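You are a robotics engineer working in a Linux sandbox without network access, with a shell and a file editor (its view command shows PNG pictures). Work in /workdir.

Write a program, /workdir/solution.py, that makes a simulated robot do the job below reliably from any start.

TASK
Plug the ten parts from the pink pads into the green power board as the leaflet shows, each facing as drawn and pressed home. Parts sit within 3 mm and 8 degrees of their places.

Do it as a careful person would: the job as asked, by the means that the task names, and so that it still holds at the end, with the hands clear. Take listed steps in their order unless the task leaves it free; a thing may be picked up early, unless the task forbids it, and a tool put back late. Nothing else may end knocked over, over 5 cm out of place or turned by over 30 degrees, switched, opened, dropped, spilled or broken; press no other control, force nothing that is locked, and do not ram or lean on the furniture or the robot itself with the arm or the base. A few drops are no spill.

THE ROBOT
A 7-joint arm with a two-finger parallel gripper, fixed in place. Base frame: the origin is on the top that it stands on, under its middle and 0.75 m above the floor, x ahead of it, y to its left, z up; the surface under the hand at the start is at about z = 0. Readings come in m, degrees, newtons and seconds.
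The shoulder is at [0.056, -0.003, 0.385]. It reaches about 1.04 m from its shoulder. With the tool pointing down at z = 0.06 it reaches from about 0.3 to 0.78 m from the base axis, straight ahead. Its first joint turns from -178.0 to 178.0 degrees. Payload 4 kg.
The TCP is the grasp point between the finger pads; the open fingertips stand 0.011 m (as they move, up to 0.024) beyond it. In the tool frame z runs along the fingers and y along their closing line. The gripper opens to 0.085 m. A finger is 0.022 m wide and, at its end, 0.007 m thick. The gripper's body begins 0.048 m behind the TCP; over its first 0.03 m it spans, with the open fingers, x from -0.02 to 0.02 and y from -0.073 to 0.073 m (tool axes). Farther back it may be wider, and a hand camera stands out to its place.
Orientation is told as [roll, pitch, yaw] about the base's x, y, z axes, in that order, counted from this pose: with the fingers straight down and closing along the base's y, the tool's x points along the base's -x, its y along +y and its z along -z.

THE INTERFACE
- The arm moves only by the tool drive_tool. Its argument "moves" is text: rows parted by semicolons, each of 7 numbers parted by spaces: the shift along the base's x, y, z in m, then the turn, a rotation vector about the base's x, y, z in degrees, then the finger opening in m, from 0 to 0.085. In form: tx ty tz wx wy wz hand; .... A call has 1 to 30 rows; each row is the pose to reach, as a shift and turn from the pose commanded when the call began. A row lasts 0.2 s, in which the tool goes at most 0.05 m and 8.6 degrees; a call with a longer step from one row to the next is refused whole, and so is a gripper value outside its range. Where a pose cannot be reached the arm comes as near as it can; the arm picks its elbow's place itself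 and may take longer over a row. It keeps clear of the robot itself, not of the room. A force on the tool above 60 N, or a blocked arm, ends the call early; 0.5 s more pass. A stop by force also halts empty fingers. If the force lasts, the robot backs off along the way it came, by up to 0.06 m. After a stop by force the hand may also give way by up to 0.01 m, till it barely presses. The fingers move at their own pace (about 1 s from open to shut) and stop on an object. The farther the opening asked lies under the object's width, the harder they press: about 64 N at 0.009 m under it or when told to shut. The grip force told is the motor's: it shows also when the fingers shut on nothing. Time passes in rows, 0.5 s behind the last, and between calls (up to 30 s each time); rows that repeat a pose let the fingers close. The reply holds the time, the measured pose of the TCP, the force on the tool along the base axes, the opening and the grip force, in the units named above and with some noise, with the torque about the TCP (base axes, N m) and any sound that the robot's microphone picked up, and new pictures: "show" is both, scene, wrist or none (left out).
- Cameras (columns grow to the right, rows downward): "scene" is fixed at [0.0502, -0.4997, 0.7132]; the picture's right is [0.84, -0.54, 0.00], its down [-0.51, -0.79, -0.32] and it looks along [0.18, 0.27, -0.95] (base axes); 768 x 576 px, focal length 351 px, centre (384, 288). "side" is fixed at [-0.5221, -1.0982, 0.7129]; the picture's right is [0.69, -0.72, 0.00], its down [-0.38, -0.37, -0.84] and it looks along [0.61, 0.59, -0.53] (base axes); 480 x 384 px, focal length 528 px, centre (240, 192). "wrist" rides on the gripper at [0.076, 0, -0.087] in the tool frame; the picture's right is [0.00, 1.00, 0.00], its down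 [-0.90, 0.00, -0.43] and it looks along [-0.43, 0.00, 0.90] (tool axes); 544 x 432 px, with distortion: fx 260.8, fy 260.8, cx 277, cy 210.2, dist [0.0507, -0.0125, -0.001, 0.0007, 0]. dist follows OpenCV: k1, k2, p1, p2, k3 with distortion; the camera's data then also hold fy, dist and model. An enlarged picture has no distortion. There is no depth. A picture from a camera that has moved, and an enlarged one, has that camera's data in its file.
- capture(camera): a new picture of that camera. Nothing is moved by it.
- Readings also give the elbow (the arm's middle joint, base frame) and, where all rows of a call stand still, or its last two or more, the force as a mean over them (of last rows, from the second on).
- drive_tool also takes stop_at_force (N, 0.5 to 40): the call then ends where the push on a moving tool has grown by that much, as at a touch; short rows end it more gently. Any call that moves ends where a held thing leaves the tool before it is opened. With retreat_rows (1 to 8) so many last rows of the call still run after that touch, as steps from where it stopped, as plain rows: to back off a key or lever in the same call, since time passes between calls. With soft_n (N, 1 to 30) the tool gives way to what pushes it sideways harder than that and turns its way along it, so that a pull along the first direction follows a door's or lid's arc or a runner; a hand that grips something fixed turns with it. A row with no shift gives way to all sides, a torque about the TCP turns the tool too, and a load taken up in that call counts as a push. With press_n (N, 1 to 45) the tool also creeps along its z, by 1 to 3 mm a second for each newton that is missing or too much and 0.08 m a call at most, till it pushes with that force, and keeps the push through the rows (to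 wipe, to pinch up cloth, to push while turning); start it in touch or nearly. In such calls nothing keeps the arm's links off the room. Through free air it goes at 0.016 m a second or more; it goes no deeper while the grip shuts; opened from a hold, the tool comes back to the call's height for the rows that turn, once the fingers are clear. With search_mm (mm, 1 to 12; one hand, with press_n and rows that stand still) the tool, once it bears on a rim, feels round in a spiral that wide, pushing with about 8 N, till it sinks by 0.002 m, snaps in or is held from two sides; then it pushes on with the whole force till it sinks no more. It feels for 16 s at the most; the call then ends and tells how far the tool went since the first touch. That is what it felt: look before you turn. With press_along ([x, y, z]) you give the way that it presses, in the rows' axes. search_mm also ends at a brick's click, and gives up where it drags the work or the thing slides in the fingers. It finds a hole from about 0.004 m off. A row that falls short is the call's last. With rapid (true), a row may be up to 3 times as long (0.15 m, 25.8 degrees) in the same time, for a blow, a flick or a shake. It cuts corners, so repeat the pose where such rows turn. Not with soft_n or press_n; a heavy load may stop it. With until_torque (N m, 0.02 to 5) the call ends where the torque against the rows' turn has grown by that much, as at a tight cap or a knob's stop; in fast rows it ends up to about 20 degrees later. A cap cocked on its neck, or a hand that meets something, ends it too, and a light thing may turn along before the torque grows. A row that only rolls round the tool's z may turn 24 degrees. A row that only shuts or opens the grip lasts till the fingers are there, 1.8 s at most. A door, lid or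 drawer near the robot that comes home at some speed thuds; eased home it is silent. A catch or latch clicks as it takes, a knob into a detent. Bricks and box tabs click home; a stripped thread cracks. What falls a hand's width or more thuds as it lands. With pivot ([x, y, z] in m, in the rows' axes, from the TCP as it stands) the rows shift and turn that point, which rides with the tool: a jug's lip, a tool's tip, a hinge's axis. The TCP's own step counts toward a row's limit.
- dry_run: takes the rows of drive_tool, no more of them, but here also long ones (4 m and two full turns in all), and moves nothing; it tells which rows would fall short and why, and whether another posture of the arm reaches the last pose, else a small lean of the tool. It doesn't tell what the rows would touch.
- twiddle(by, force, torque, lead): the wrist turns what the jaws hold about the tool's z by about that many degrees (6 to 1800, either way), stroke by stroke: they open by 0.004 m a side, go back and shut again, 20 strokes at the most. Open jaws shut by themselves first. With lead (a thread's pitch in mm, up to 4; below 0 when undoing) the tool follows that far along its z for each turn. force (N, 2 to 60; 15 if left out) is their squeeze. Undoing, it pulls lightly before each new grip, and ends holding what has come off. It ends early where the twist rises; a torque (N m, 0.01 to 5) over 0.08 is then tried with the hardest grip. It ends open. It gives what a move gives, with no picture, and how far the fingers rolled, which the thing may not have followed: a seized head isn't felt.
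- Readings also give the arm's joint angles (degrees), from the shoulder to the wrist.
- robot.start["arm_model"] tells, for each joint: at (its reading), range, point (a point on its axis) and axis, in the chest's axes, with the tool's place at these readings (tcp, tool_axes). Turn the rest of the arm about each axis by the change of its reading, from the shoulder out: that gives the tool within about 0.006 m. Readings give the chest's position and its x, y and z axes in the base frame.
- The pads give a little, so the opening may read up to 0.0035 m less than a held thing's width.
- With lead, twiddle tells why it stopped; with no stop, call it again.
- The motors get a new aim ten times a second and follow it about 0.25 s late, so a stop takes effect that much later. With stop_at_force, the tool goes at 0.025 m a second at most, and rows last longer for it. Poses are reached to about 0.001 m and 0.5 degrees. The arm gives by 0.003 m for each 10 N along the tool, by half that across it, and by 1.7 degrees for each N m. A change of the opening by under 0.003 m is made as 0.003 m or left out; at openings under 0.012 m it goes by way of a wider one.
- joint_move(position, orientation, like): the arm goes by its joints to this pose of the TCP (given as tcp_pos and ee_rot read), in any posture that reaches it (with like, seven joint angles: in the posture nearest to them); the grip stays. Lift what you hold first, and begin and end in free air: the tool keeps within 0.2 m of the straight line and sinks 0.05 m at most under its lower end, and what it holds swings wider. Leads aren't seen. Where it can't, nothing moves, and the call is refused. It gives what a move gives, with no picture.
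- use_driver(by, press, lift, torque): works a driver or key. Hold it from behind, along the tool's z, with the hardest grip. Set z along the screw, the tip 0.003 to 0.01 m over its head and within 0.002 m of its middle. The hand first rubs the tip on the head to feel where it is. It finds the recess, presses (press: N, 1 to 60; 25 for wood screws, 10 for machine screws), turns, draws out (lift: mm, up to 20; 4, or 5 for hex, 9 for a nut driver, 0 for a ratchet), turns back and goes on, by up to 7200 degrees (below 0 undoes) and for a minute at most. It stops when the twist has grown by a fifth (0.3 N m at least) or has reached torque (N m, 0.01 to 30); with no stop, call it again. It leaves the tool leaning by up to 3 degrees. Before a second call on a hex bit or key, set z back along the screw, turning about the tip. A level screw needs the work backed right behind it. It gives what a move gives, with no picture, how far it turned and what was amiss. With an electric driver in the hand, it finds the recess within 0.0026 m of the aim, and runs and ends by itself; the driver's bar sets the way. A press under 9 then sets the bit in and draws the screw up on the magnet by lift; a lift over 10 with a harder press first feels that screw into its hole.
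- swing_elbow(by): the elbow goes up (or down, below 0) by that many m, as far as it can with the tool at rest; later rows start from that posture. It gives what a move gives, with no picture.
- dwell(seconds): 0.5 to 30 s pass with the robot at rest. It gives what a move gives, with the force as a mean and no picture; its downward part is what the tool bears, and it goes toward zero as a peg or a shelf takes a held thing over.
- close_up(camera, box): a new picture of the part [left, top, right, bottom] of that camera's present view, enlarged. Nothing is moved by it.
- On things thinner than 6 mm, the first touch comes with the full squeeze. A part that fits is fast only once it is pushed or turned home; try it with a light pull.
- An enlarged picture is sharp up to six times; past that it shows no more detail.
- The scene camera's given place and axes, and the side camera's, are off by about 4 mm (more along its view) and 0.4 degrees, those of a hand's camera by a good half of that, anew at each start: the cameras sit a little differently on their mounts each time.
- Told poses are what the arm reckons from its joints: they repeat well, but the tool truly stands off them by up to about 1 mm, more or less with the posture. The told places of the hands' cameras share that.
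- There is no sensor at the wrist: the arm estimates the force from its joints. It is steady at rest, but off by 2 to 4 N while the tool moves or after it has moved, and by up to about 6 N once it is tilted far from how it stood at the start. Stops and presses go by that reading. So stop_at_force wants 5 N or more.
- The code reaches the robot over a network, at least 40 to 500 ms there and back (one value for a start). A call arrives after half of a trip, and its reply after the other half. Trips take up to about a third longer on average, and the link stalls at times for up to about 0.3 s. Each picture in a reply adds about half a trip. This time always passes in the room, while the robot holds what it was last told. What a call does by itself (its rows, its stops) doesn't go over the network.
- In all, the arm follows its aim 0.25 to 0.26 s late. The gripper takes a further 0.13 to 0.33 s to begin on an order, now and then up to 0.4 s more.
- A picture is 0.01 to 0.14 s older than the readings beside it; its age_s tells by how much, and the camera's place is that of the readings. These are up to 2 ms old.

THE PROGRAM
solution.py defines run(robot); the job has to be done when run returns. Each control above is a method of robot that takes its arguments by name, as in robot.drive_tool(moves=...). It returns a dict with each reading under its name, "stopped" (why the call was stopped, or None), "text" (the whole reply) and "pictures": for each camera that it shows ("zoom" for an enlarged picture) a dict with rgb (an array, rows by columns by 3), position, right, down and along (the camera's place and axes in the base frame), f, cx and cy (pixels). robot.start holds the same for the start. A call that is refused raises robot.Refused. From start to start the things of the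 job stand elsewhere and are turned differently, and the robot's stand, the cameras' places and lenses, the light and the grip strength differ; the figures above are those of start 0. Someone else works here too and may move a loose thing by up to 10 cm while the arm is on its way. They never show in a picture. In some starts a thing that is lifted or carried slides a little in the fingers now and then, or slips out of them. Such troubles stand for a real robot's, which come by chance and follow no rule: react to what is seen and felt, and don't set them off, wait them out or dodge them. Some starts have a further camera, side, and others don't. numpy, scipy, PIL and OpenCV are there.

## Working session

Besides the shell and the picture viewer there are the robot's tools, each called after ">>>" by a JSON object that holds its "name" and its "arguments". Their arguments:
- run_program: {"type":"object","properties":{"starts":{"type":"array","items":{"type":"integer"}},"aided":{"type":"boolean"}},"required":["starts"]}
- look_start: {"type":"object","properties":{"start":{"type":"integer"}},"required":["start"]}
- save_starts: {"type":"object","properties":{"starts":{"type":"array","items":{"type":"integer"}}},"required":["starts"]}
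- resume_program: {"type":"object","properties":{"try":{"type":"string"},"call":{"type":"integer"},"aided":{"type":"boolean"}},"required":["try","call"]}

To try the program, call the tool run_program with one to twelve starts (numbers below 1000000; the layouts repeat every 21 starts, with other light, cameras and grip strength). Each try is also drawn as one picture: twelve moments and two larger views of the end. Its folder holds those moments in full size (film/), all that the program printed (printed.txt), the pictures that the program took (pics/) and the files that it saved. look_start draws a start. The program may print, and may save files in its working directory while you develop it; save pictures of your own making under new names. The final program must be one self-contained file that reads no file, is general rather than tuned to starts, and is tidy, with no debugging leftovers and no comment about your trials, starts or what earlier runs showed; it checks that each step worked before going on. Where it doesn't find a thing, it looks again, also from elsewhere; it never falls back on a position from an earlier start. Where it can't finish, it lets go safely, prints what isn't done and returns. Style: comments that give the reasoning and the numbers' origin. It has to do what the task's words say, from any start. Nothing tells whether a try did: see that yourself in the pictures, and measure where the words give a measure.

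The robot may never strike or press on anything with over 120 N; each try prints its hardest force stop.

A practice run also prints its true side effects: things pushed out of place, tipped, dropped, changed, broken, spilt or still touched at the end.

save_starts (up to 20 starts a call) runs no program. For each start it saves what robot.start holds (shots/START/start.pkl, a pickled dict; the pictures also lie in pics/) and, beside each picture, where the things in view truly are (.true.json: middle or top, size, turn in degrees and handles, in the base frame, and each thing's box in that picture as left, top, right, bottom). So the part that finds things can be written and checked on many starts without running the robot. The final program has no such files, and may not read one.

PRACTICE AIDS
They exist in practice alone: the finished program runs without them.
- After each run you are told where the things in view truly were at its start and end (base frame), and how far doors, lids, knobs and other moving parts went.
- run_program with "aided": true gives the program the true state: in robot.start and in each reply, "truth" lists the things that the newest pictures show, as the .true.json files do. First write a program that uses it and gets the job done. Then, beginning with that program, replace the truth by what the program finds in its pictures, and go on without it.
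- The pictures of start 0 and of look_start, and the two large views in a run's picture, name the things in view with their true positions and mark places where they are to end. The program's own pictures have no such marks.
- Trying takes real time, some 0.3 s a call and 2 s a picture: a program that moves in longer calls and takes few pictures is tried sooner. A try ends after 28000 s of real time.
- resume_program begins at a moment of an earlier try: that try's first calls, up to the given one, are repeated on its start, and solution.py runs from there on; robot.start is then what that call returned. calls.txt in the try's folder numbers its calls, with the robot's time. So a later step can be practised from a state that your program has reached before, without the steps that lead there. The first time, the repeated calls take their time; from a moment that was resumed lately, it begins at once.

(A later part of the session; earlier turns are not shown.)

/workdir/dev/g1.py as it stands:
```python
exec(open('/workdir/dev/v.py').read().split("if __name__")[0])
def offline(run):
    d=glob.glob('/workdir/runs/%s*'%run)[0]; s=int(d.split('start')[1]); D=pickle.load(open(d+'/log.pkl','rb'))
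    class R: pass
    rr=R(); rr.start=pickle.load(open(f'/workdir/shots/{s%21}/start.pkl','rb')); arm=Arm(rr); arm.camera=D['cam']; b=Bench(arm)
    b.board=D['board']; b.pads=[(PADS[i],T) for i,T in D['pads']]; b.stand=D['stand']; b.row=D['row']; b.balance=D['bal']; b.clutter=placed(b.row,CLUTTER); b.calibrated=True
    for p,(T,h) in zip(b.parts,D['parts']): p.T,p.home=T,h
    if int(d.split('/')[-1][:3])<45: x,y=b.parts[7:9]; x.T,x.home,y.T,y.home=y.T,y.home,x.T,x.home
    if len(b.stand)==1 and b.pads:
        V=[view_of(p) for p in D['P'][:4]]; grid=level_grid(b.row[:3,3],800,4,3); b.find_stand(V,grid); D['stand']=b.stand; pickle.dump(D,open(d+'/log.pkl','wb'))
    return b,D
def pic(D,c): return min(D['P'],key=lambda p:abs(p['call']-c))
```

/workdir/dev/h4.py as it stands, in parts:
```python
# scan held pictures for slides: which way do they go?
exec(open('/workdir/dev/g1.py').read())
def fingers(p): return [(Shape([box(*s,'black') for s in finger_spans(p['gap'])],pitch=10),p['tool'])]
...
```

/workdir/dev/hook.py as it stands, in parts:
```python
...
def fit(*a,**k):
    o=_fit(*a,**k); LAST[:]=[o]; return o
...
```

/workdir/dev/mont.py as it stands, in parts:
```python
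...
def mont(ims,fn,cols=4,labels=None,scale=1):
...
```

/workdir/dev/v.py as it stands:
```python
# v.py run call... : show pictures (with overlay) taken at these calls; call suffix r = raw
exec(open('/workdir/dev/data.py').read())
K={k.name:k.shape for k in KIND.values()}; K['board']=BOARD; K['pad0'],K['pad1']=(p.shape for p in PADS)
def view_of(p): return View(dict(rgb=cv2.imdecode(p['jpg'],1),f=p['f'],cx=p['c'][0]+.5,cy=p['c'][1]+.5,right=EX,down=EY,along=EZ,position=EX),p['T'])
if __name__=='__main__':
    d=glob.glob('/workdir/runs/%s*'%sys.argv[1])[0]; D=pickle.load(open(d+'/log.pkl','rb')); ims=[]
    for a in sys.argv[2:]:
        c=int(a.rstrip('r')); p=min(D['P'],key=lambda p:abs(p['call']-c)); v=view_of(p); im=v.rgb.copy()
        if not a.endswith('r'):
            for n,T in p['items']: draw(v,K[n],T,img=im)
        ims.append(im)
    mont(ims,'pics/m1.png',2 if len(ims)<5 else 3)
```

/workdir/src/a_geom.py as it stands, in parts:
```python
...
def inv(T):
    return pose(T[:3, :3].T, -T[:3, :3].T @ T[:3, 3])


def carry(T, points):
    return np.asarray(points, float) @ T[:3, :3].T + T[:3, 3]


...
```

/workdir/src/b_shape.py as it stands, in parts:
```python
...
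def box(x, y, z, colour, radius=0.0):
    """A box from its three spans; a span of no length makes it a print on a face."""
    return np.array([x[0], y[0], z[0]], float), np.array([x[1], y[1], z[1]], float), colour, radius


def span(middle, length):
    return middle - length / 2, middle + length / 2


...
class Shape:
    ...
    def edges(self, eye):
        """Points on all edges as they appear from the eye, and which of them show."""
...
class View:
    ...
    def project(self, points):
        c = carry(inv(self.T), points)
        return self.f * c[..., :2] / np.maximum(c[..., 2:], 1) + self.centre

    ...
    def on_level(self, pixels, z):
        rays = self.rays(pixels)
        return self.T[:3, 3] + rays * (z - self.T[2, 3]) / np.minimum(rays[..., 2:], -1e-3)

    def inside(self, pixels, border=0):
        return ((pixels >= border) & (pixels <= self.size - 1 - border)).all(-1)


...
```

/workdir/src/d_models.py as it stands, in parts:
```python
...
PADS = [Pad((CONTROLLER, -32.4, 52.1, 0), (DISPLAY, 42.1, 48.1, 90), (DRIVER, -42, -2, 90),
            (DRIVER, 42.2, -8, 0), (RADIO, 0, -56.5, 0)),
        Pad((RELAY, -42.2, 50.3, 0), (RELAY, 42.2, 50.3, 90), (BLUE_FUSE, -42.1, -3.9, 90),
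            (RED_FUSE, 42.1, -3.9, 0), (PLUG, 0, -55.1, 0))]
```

View /workdir/pics/m1.png

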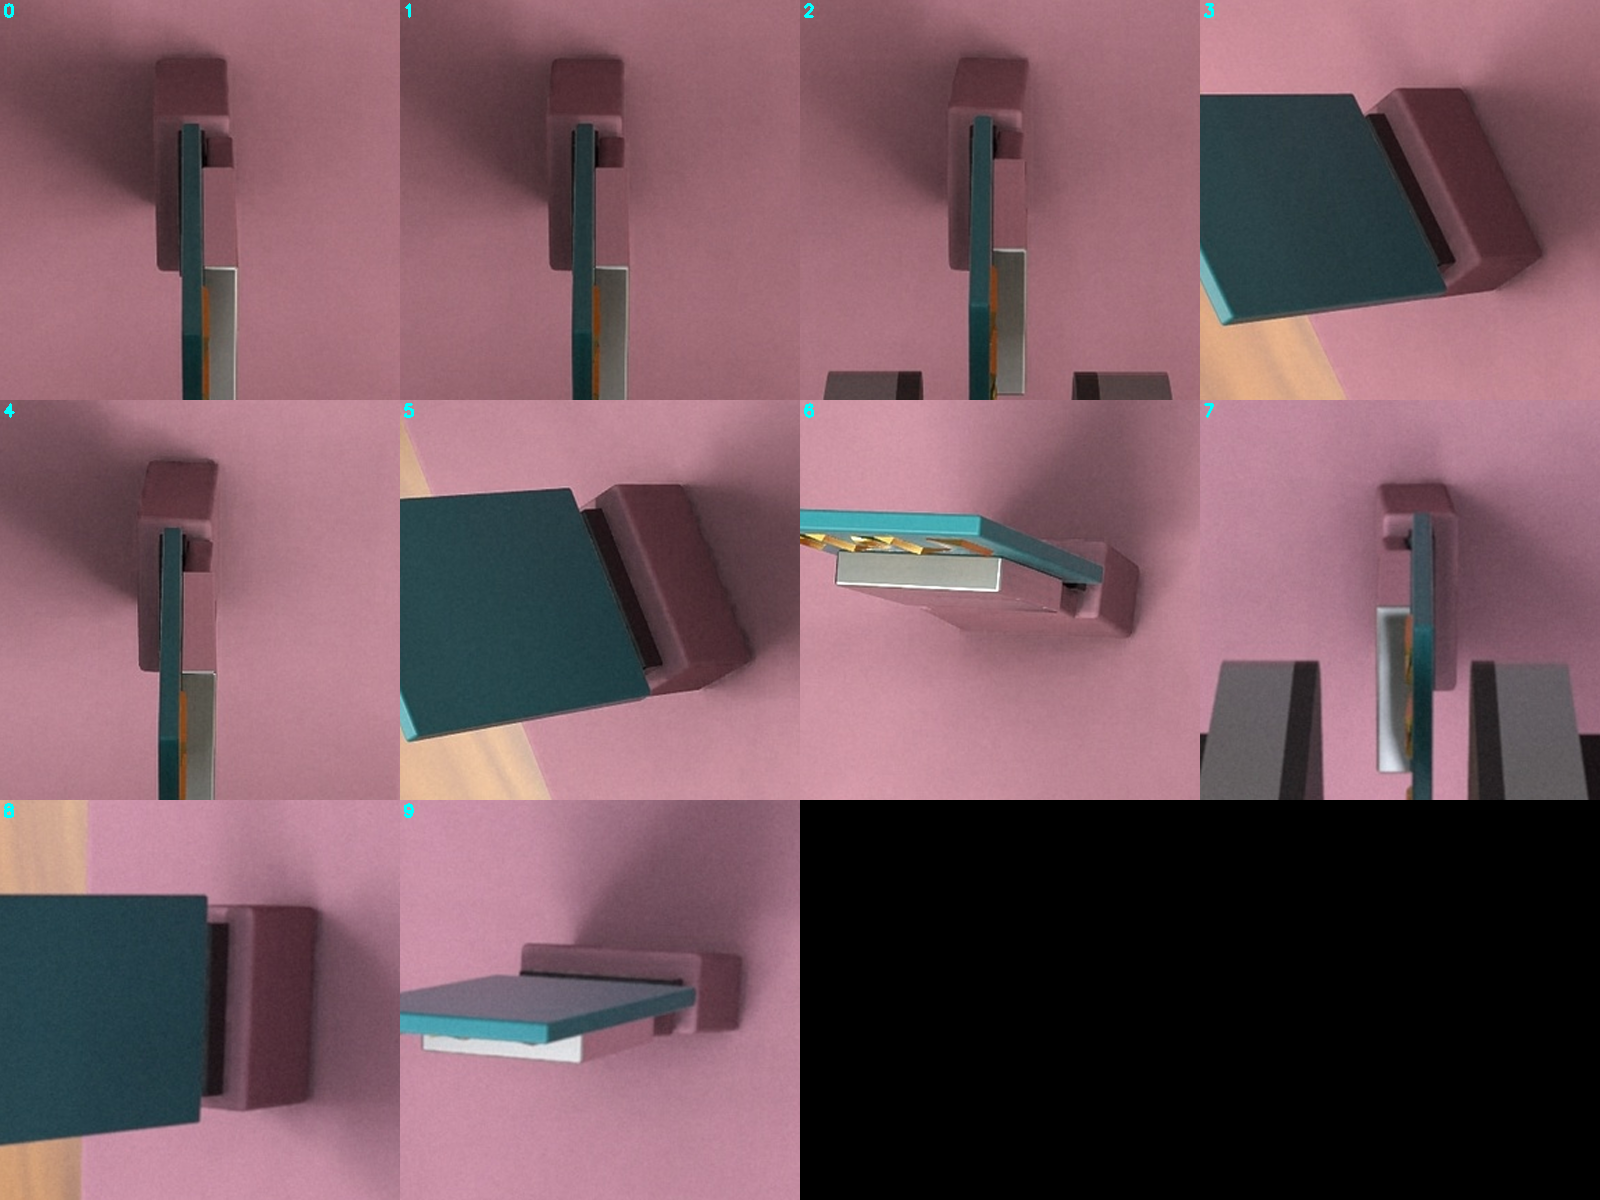

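```bash
cd /workdir && cat > /tmp/q.py <<'E'
exec(open('/workdir/dev/g1.py').read())
ims=[]
seat=lambda w,h,y0,y1,bw,bh: Shape([box(span(0,w),span(0,h),(-11,0),'pink',.2),box(span(0,bw),(y0,y1),(0,bh),'pink',.1)],pitch=1.)
for run,lo in (('049_start262',440),('049_start263',300),('049_start277',400),('049_start264',400)):
    b,D=offline(run); pad,T=[p for p in b.pads if p[0] is PADS[0]][0]; cand=[]
    for p in D['P']:
        if p['call']<lo: continue
        v=view_of(p); S=T@pad.seats[4][1]; px=v.project(S[:3,3]); d=np.linalg.norm(v.T[:3,3]-S[:3,3])
        if v.inside(px,40) and v.f/d>1.4 and np.linalg.norm(v.on_level(v.size/2,10)[:2]-T[:2,3])<30: cand.append((v.f/d,p['call'],v,px))
    for k,c,v,px in sorted(cand,key=lambda c:-c[0])[:2]:
        Tp,q=fit(pad.shape,T,[v],(4,2,1)); S=Tp@pad.seats[4][1]; px=v.project(S[:3,3])
        z=400/(38*k); M=np.array([[z,0,200-z*px[0]],[0,z,200-z*px[1]]]); im=cv2.warpAffine(v.rgb,M,(400,400),flags=cv2.INTER_CUBIC); ims.append(im.copy())
        sh=seat(18.2,6.6,-3.2,-1.3,15,6.3); pts,shown=sh.edges(carry(inv(S),v.T[:3,3]))
        for q in v.project(carry(S,pts[shown])): cv2.circle(im,tuple((M@[*q,1]).round().astype(int)),1,(0,255,255),-1)
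        ims.append(im); print(run,c,round(k,1),carry(inv(S),v.T[:3,3]).round())
mont(ims,'pics/m1.png',4)
E
python /tmp/q.py
```

```text
049_start262 790 1.7 [114.  -1. 265.]
049_start262 669 1.7 [115.  -0. 264.]
049_start263 549 1.7 [125.  75. 261.]
049_start263 552 1.5 [-26. 237. 229.]
049_start277 503 1.8 [106. -21. 265.]
049_start277 678 1.8 [110. -21. 265.]
049_start264 608 1.8 [102. -21. 259.]
049_start264 656 1.8 [ 99. -10. 261.]
```

View /workdir/pics/m1.png

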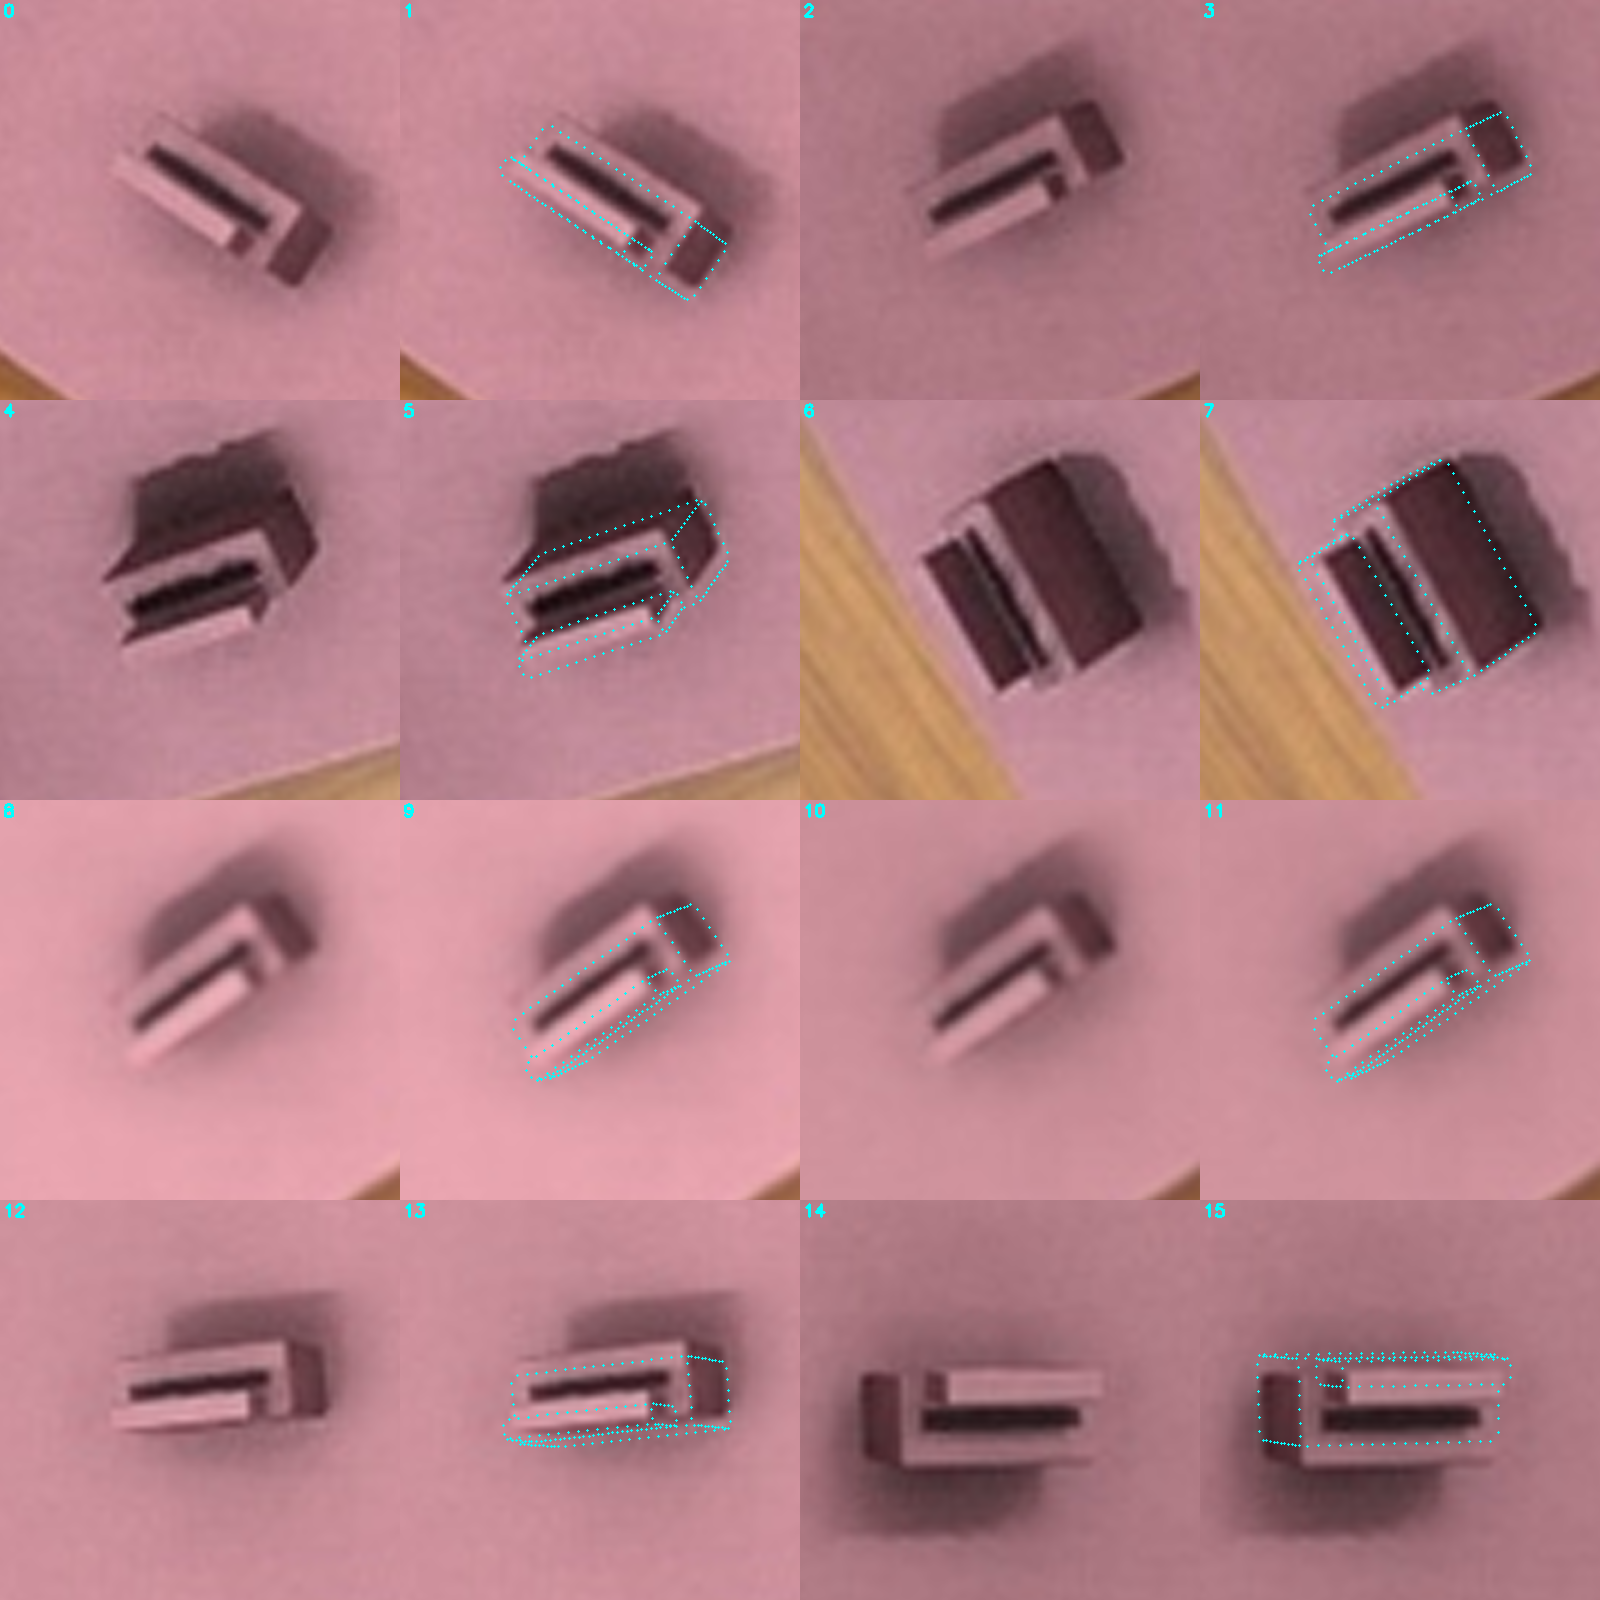

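```bash
cd /workdir && ls && wc -l src/*.py && cat mk.sh && cat src/d_models.py
```

```text
__pycache__
dev
keep
lg.sh
lr.sh
lu.sh
mk.sh
pics
runs
shots
solution.py
src
start0
tab.py
tmp
    79 src/a_geom.py
    65 src/a_space.py
   229 src/b_shape.py
   163 src/d_models.py
   310 src/e_arm.py
   203 src/f_sight.py
    72 src/g_plane.py
   344 src/h_bench.py
   257 src/i_plan.py
   443 src/j_job.py
  2165 total
#!/bin/bash
# mk.sh [extra files]: build solution.py
cd /workdir; python - src/[a-y]_*.py "$@" <<'E'
import sys
open('solution.py','w').write('\n\n\n'.join(open(f).read().strip('\n') for f in sys.argv[1:])+'\n')
E
python -m py_compile solution.py
# ----------------------------------------------------------------------------
# The things of the job. All sizes are measured from enlarged pictures.
# ----------------------------------------------------------------------------

PITCH = 2.54  # of the pin headers
PCB_TOP, PAD_TOP, SEAT_TOP = 22.0, 6.0, 17.0  # above the bench


def pin_row(count, y):
    return [box(span(0, count * PITCH), span(y, 2.5), (0, 2.5), "black", 0.1)] + [
        box(span((i - (count - 1) / 2) * PITCH, 0.64), span(y, 0.64), (-6, 0), "gold") for i in range(count)]


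class Kind:
    """A kind of part, in the axes that it has on the board and from the face that meets its socket.

    holds are the blocks that the fingers may close on, each with its axis and a cost. Gripping along
    the length is best: the part cannot tip on its pins, and the camera sees its broad side. crown
    is where a finger presses it home; tells are the colours by which it is first noticed.
    """

    def __init__(self, name, boxes, holds, crown, tells, reversible=False):
        self.name, self.shape, self.crown, self.tells = name, Shape(boxes), np.array(crown, float), tells
        self.holds = [(axis, np.array(block, float), cost) for axis, block, cost in holds]
        self.turns = [np.eye(4), pose(turn(EZ, 180))][:1 + reversible]
        self.plug_length = -self.shape.lo[:, 2].min()
        self.radius = np.linalg.norm(self.shape.size) / 2
        volumes = (self.shape.hi - self.shape.lo).prod(1)
        self.body = volumes @ (self.shape.hi + self.shape.lo) / 2 / volumes.sum()  # about its centre of mass
        # For clearances, all the pins count as one block.
        lo, hi = self.shape.lo[self.shape.solid], self.shape.hi[self.shape.solid]
        pins = hi[:, 2] <= 0
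        self.solids = solids(*np.dstack([lo[~pins], hi[~pins]]), np.c_[lo[pins].min(0), hi[pins].max(0)])
        self.topples = self.solids[-1, 4, 1] < 1  # with its pins in one line, it stands only when it is home


CONTROLLER = Kind("controller", pin_row(15, 7.62) + pin_row(15, -7.62) + [
    box((-22, 22), (-9, 9), (2.5, 4.1), "navy", 0.2),
    box((-23.6, -15.5), (-4.55, 4.55), (4.1, 8.0), "yellow", 0.6),
    box((-13.5, -10.5), (-2, 2), (4.1, 6.1), "white", 0.1),
    box((-8.5, -3.5), (-2.5, 2.5), (4.1, 5.1), "black", 0.1),
    box((-0.5, 16.5), (-6, 6), (4.1, 7.0), "metal", 0.2)],
    holds=[(0, ((-23.7, 22), (-4, 4), (2.5, 4.1)), 0), (0, ((-22, 22), (-9, 9), (2.5, 4.1)), 2),
           (1, ((-21, 21), (-9, 9), (0, 4.1)), 3)],
    crown=(1, 0, 7), tells=("navy", "yellow"))

DISPLAY = Kind("display", pin_row(7, 11.5) + pin_row(4, -11.5) + [
    box((-17, 17), (-14, 14), (2.5, 4.1), "white", 0.2),
    box((-15.5, 15.5), (-12, 8), (4.1, 8.0), "black", 0.3),
    box((-9, 9), (9.3, 12.75), (4.1, 5.25), "yellow", 0.2)],
    holds=[(0, ((-17, 17), (-14, 14), (2.5, 4.1)), 0), (1, ((-17, 17), (-14, 14), (2.5, 4.1)), 0.5)],
    crown=(0, 0, 8), tells=("black", "white", "yellow"))

DRIVER = Kind("driver", pin_row(8, 6.35) + pin_row(8, -6.35) + [
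    box((-10.2, 10.2), (-7.8, 7.8), (2.5, 4.1), "purple", 0.2),
    box((-9.9, -5.4), (-4.5, 4.5), (4.1, 7.6), "yellow", 0.4)] + [
    box((-3.5, 7.5), span(2.57 * i, 1.05), (4.1, 14.9), "metal") for i in range(-2, 3)],
    holds=[(1, ((-3.5, 7.5), (-5.7, 5.7), (4.1, 14.9)), 0), (0, ((-3.5, 7.5), (-5.7, 5.7), (4.1, 14.9)), 0.3),
           (0, ((-10.2, 10.2), (-7.8, 7.8), (0, 4.1)), 0.3), (1, ((-8, 8), (-7.8, 7.8), (0, 4.1)), 0.5)],
    crown=(2, 0, 14.9), tells=("purple", "yellow"))

RADIO = Kind("radio", pin_row(6, 0) + [
    box((-10, 10), (0, 1.6), (2.5, 32.7), "teal", 0.2),
    box((-7.55, 7.55), (-3, 0), (6.3, 21.2), "metal", 0.2)],
    holds=[(0, ((-10, 10), (0, 1.6), (8, 28)), 0), (1, ((-7.5, 7.5), (-3, 1.6), (6.3, 21.2)), 2),
           (0, ((-7.55, 7.55), (-3, 0), (6.3, 21.2)), 3)],
    crown=(0, 0.8, 32.7), tells=("teal",))

RELAY = Kind("relay", [
    box((-10.85, 10.85), (-7.4, 7.4), (0, 24), "black", 0.7),
    box((-10.5, -6.4), (-7.62, 7.62), (13.8, 24.1), "white", 0.1),
    box((-6.4, -5.2), (-5.5, 5.5), (24, 24), "white"),
    box((-5.2, 9.5), (-4, 4), (24, 24), "text")] + [
    box(span(-7, 0.85), span(y, 3.7), (-8.1, 0), "metal") for y in (-3, 3)] + [
    box(span(x, 3.7), span(0, 0.85), (-8.1, 0), "metal") for x in (1, 6)],
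    holds=[(1, ((-8, 8), (-7.5, 7.5), (3, 21)), 0), (0, ((-10.85, 10.85), (-5, 5), (3, 21)), 0),
           (2, ((-7, 7), (-2, 2), (-8, 24)), 3)],
    crown=(0, 0, 24), tells=("black", "white"))


def fuse(colour):
    return Kind(f"{colour} fuse", [
        box((-9.27, 9.27), (-1.9, 1.9), (0, 10), colour, 0.4),
        box((-9.55, 9.55), (-2.6, 2.6), (10, 12.6), colour, 0.4)] + [
        box(span(x, 5.3), span(0, 0.65), (-6.5, 0), "metal") for x in (-4.65, 4.65)],
        holds=[(0, ((-9.55, 9.55), (-2, 2), (3, 12.5)), 0), (1, ((-7, 7), (-2.6, 2.6), (3, 12.5)), 3),
               (2, ((-7, 7), (-0.4, 0.4), (-6.3, 12.5)), 3)],
        crown=(0, 0, 12.5), tells=(colour,), reversible=True)


BLUE_FUSE, RED_FUSE = fuse("blue"), fuse("red")

PLUG = Kind("terminal plug", [
    box((-10.45, 10.45), (-6.45, 6.45), (0, 15), "green", 0.6),
    box((-9.5, 9.5), (-3, 3), (-7, 0), "green", 0.3)] + [
    box(span(x, 3.2), (-6.45, -6.45), span(6, 3.2), "black") for x in (-7.5, -2.5, 2.5, 7.5)] + [
    box((-9, 9), (-1.6, 1.6), (15, 15), "text")],
    holds=[(0, ((-10.4, 10.4), (-5, 5), (2, 14)), 0), (1, ((-8, 8), (-6.5, 6.5), (2, 14)), 0),
           (2, ((-7, 7), (-3, 3), (-7, 15)), 1)],
    crown=(0, 0, 15), tells=("green",))


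class Socket:
    """A place on the board, in the board's axes: x to the reader's right, y away, z up from the PCB."""

    def __init__(self, label, kind, x, y, outline, boxes, tint="board"):
        self.label, self.kind = label, kind
        self.home = shift((x, y, max(hi[2] for _, hi, _, _ in boxes)))
        (w, h), line = np.subtract(outline, (0.2, 0.35)), 0.7
        boxes = boxes + [box(span(0, w + line), span(0, h + line), (0, 0), "white"),
                         box(span(0, w - line), span(0, h - line), (0, 0), tint)]
        self.boxes = [(lo + (x, y, 0), hi + (x, y, 0), *rest) for lo, hi, *rest in boxes]


def headers(*rows):
    return [box(span(0, count * PITCH + 0.9), span(y, 3.25), (0, 8.5), "black", 0.1) for count, y in rows]


RELAY_BASE = [box(span(0, 22.2), span(0, 15.1), (0, 9), "grey", 0.5),
              box(span(-7, 1.5), span(0, 11), (9, 9), "black"), box(span(3.5, 10), span(0, 1.5), (9, 9), "black")]
FUSE_HOLDER = [box(span(0, 20), span(0, 6.2), (0, 9), "black", 0.3)] + [
    box(span(x, 6.9), span(0, 1.85), (9, 9), "yellow") for x in (-4.6, 4.6)]
WELL = [b for s in (1, -1) for b in (box(span(0, 19.5), span(4.05 * s, 1.6), (0, 9), "green", 0.1),
                                     box(span(10.55 * s, 1.6), span(0, 9.7), (0, 9), "green", 0.1))]

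# In the leaflet's order; the fuses share a step. The parts' axes are chosen so that each faces as drawn when they match the
# board's: yellow and white ends to the left, the display's yellow strip away from the reader, the
# radio's shield and the plug's wire holes towards the reader.
SOCKETS = [Socket("MCU", CONTROLLER, -62, 30, (48, 23), headers((15, 7.62), (15, -7.62))),
           Socket("DISPLAY", DISPLAY, -62, -28, (38, 32), headers((7, 11.5), (4, -11.5))),
           Socket("DRIVE A", DRIVER, -8, 32, (26, 21), headers((8, 6.35), (8, -6.35))),
           Socket("DRIVE B", DRIVER, -8, -28, (26, 21), headers((8, 6.35), (8, -6.35))),
           Socket("RADIO", RADIO, 34, 44, (24, 10), headers((6, 0))),
           Socket("RELAY 1", RELAY, 34, 2, (26, 19), RELAY_BASE),
           Socket("RELAY 2", RELAY, 34, -40, (26, 19), RELAY_BASE),
           Socket("10 A", RED_FUSE, 78, 42, (26, 12), FUSE_HOLDER, "red"),
           Socket("15 A", BLUE_FUSE, 78, 4, (26, 12), FUSE_HOLDER, "blue"),
           Socket("POWER", PLUG, 78, -40, (26, 15), WELL)]

BOARD = Shape([box(span(0, 200), span(0, 124), (-1.6, 0), "board"),
               box(span(0, 215.6), span(0, 137.6), (-PCB_TOP, -14.4), "black", 0.3)]
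              + [b for socket in SOCKETS for b in socket.boxes], pitch=2.0)


class Pad:
    """A pink pad. Each seat is a block that holds one part upright: its kind, place and turn."""

    SEAT_SIZES = {CONTROLLER: (41, 18.5), DISPLAY: (24, 27.1), DRIVER: (22, 16.9), RADIO: (18.2, 4.2),
                  RELAY: (22, 15), BLUE_FUSE: (20, 5.8), RED_FUSE: (20, 5.8), PLUG: (24, 10.9)}

    def __init__(self, *seats):
        self.seats = [(kind, pose(turn(EZ, yaw), (x, y, SEAT_TOP))) for kind, x, y, yaw in seats]
        boxes = [box(span(0, 150), span(0, 160), (0, PAD_TOP), "pink", 0.3)]
        for kind, T in self.seats:
            w, h = np.abs(T[:2, :2]) @ self.SEAT_SIZES[kind]
            boxes.append(box(span(T[0, 3], w), span(T[1, 3], h), (PAD_TOP, SEAT_TOP), "pink", 0.2))
        self.shape = Shape(boxes, pitch=1.5)


PADS = [Pad((CONTROLLER, -32.4, 52.1, 0), (DISPLAY, 42.1, 48.1, 90), (DRIVER, -42, -2, 90),
            (DRIVER, 42.2, -8, 0), (RADIO, 0, -56.5, 0)),
        Pad((RELAY, -42.2, 50.3, 0), (RELAY, 42.2, 50.3, 90), (BLUE_FUSE, -42.1, -3.9, 90),
            (RED_FUSE, 42.1, -3.9, 0), (PLUG, 0, -55.1, 0))]
```

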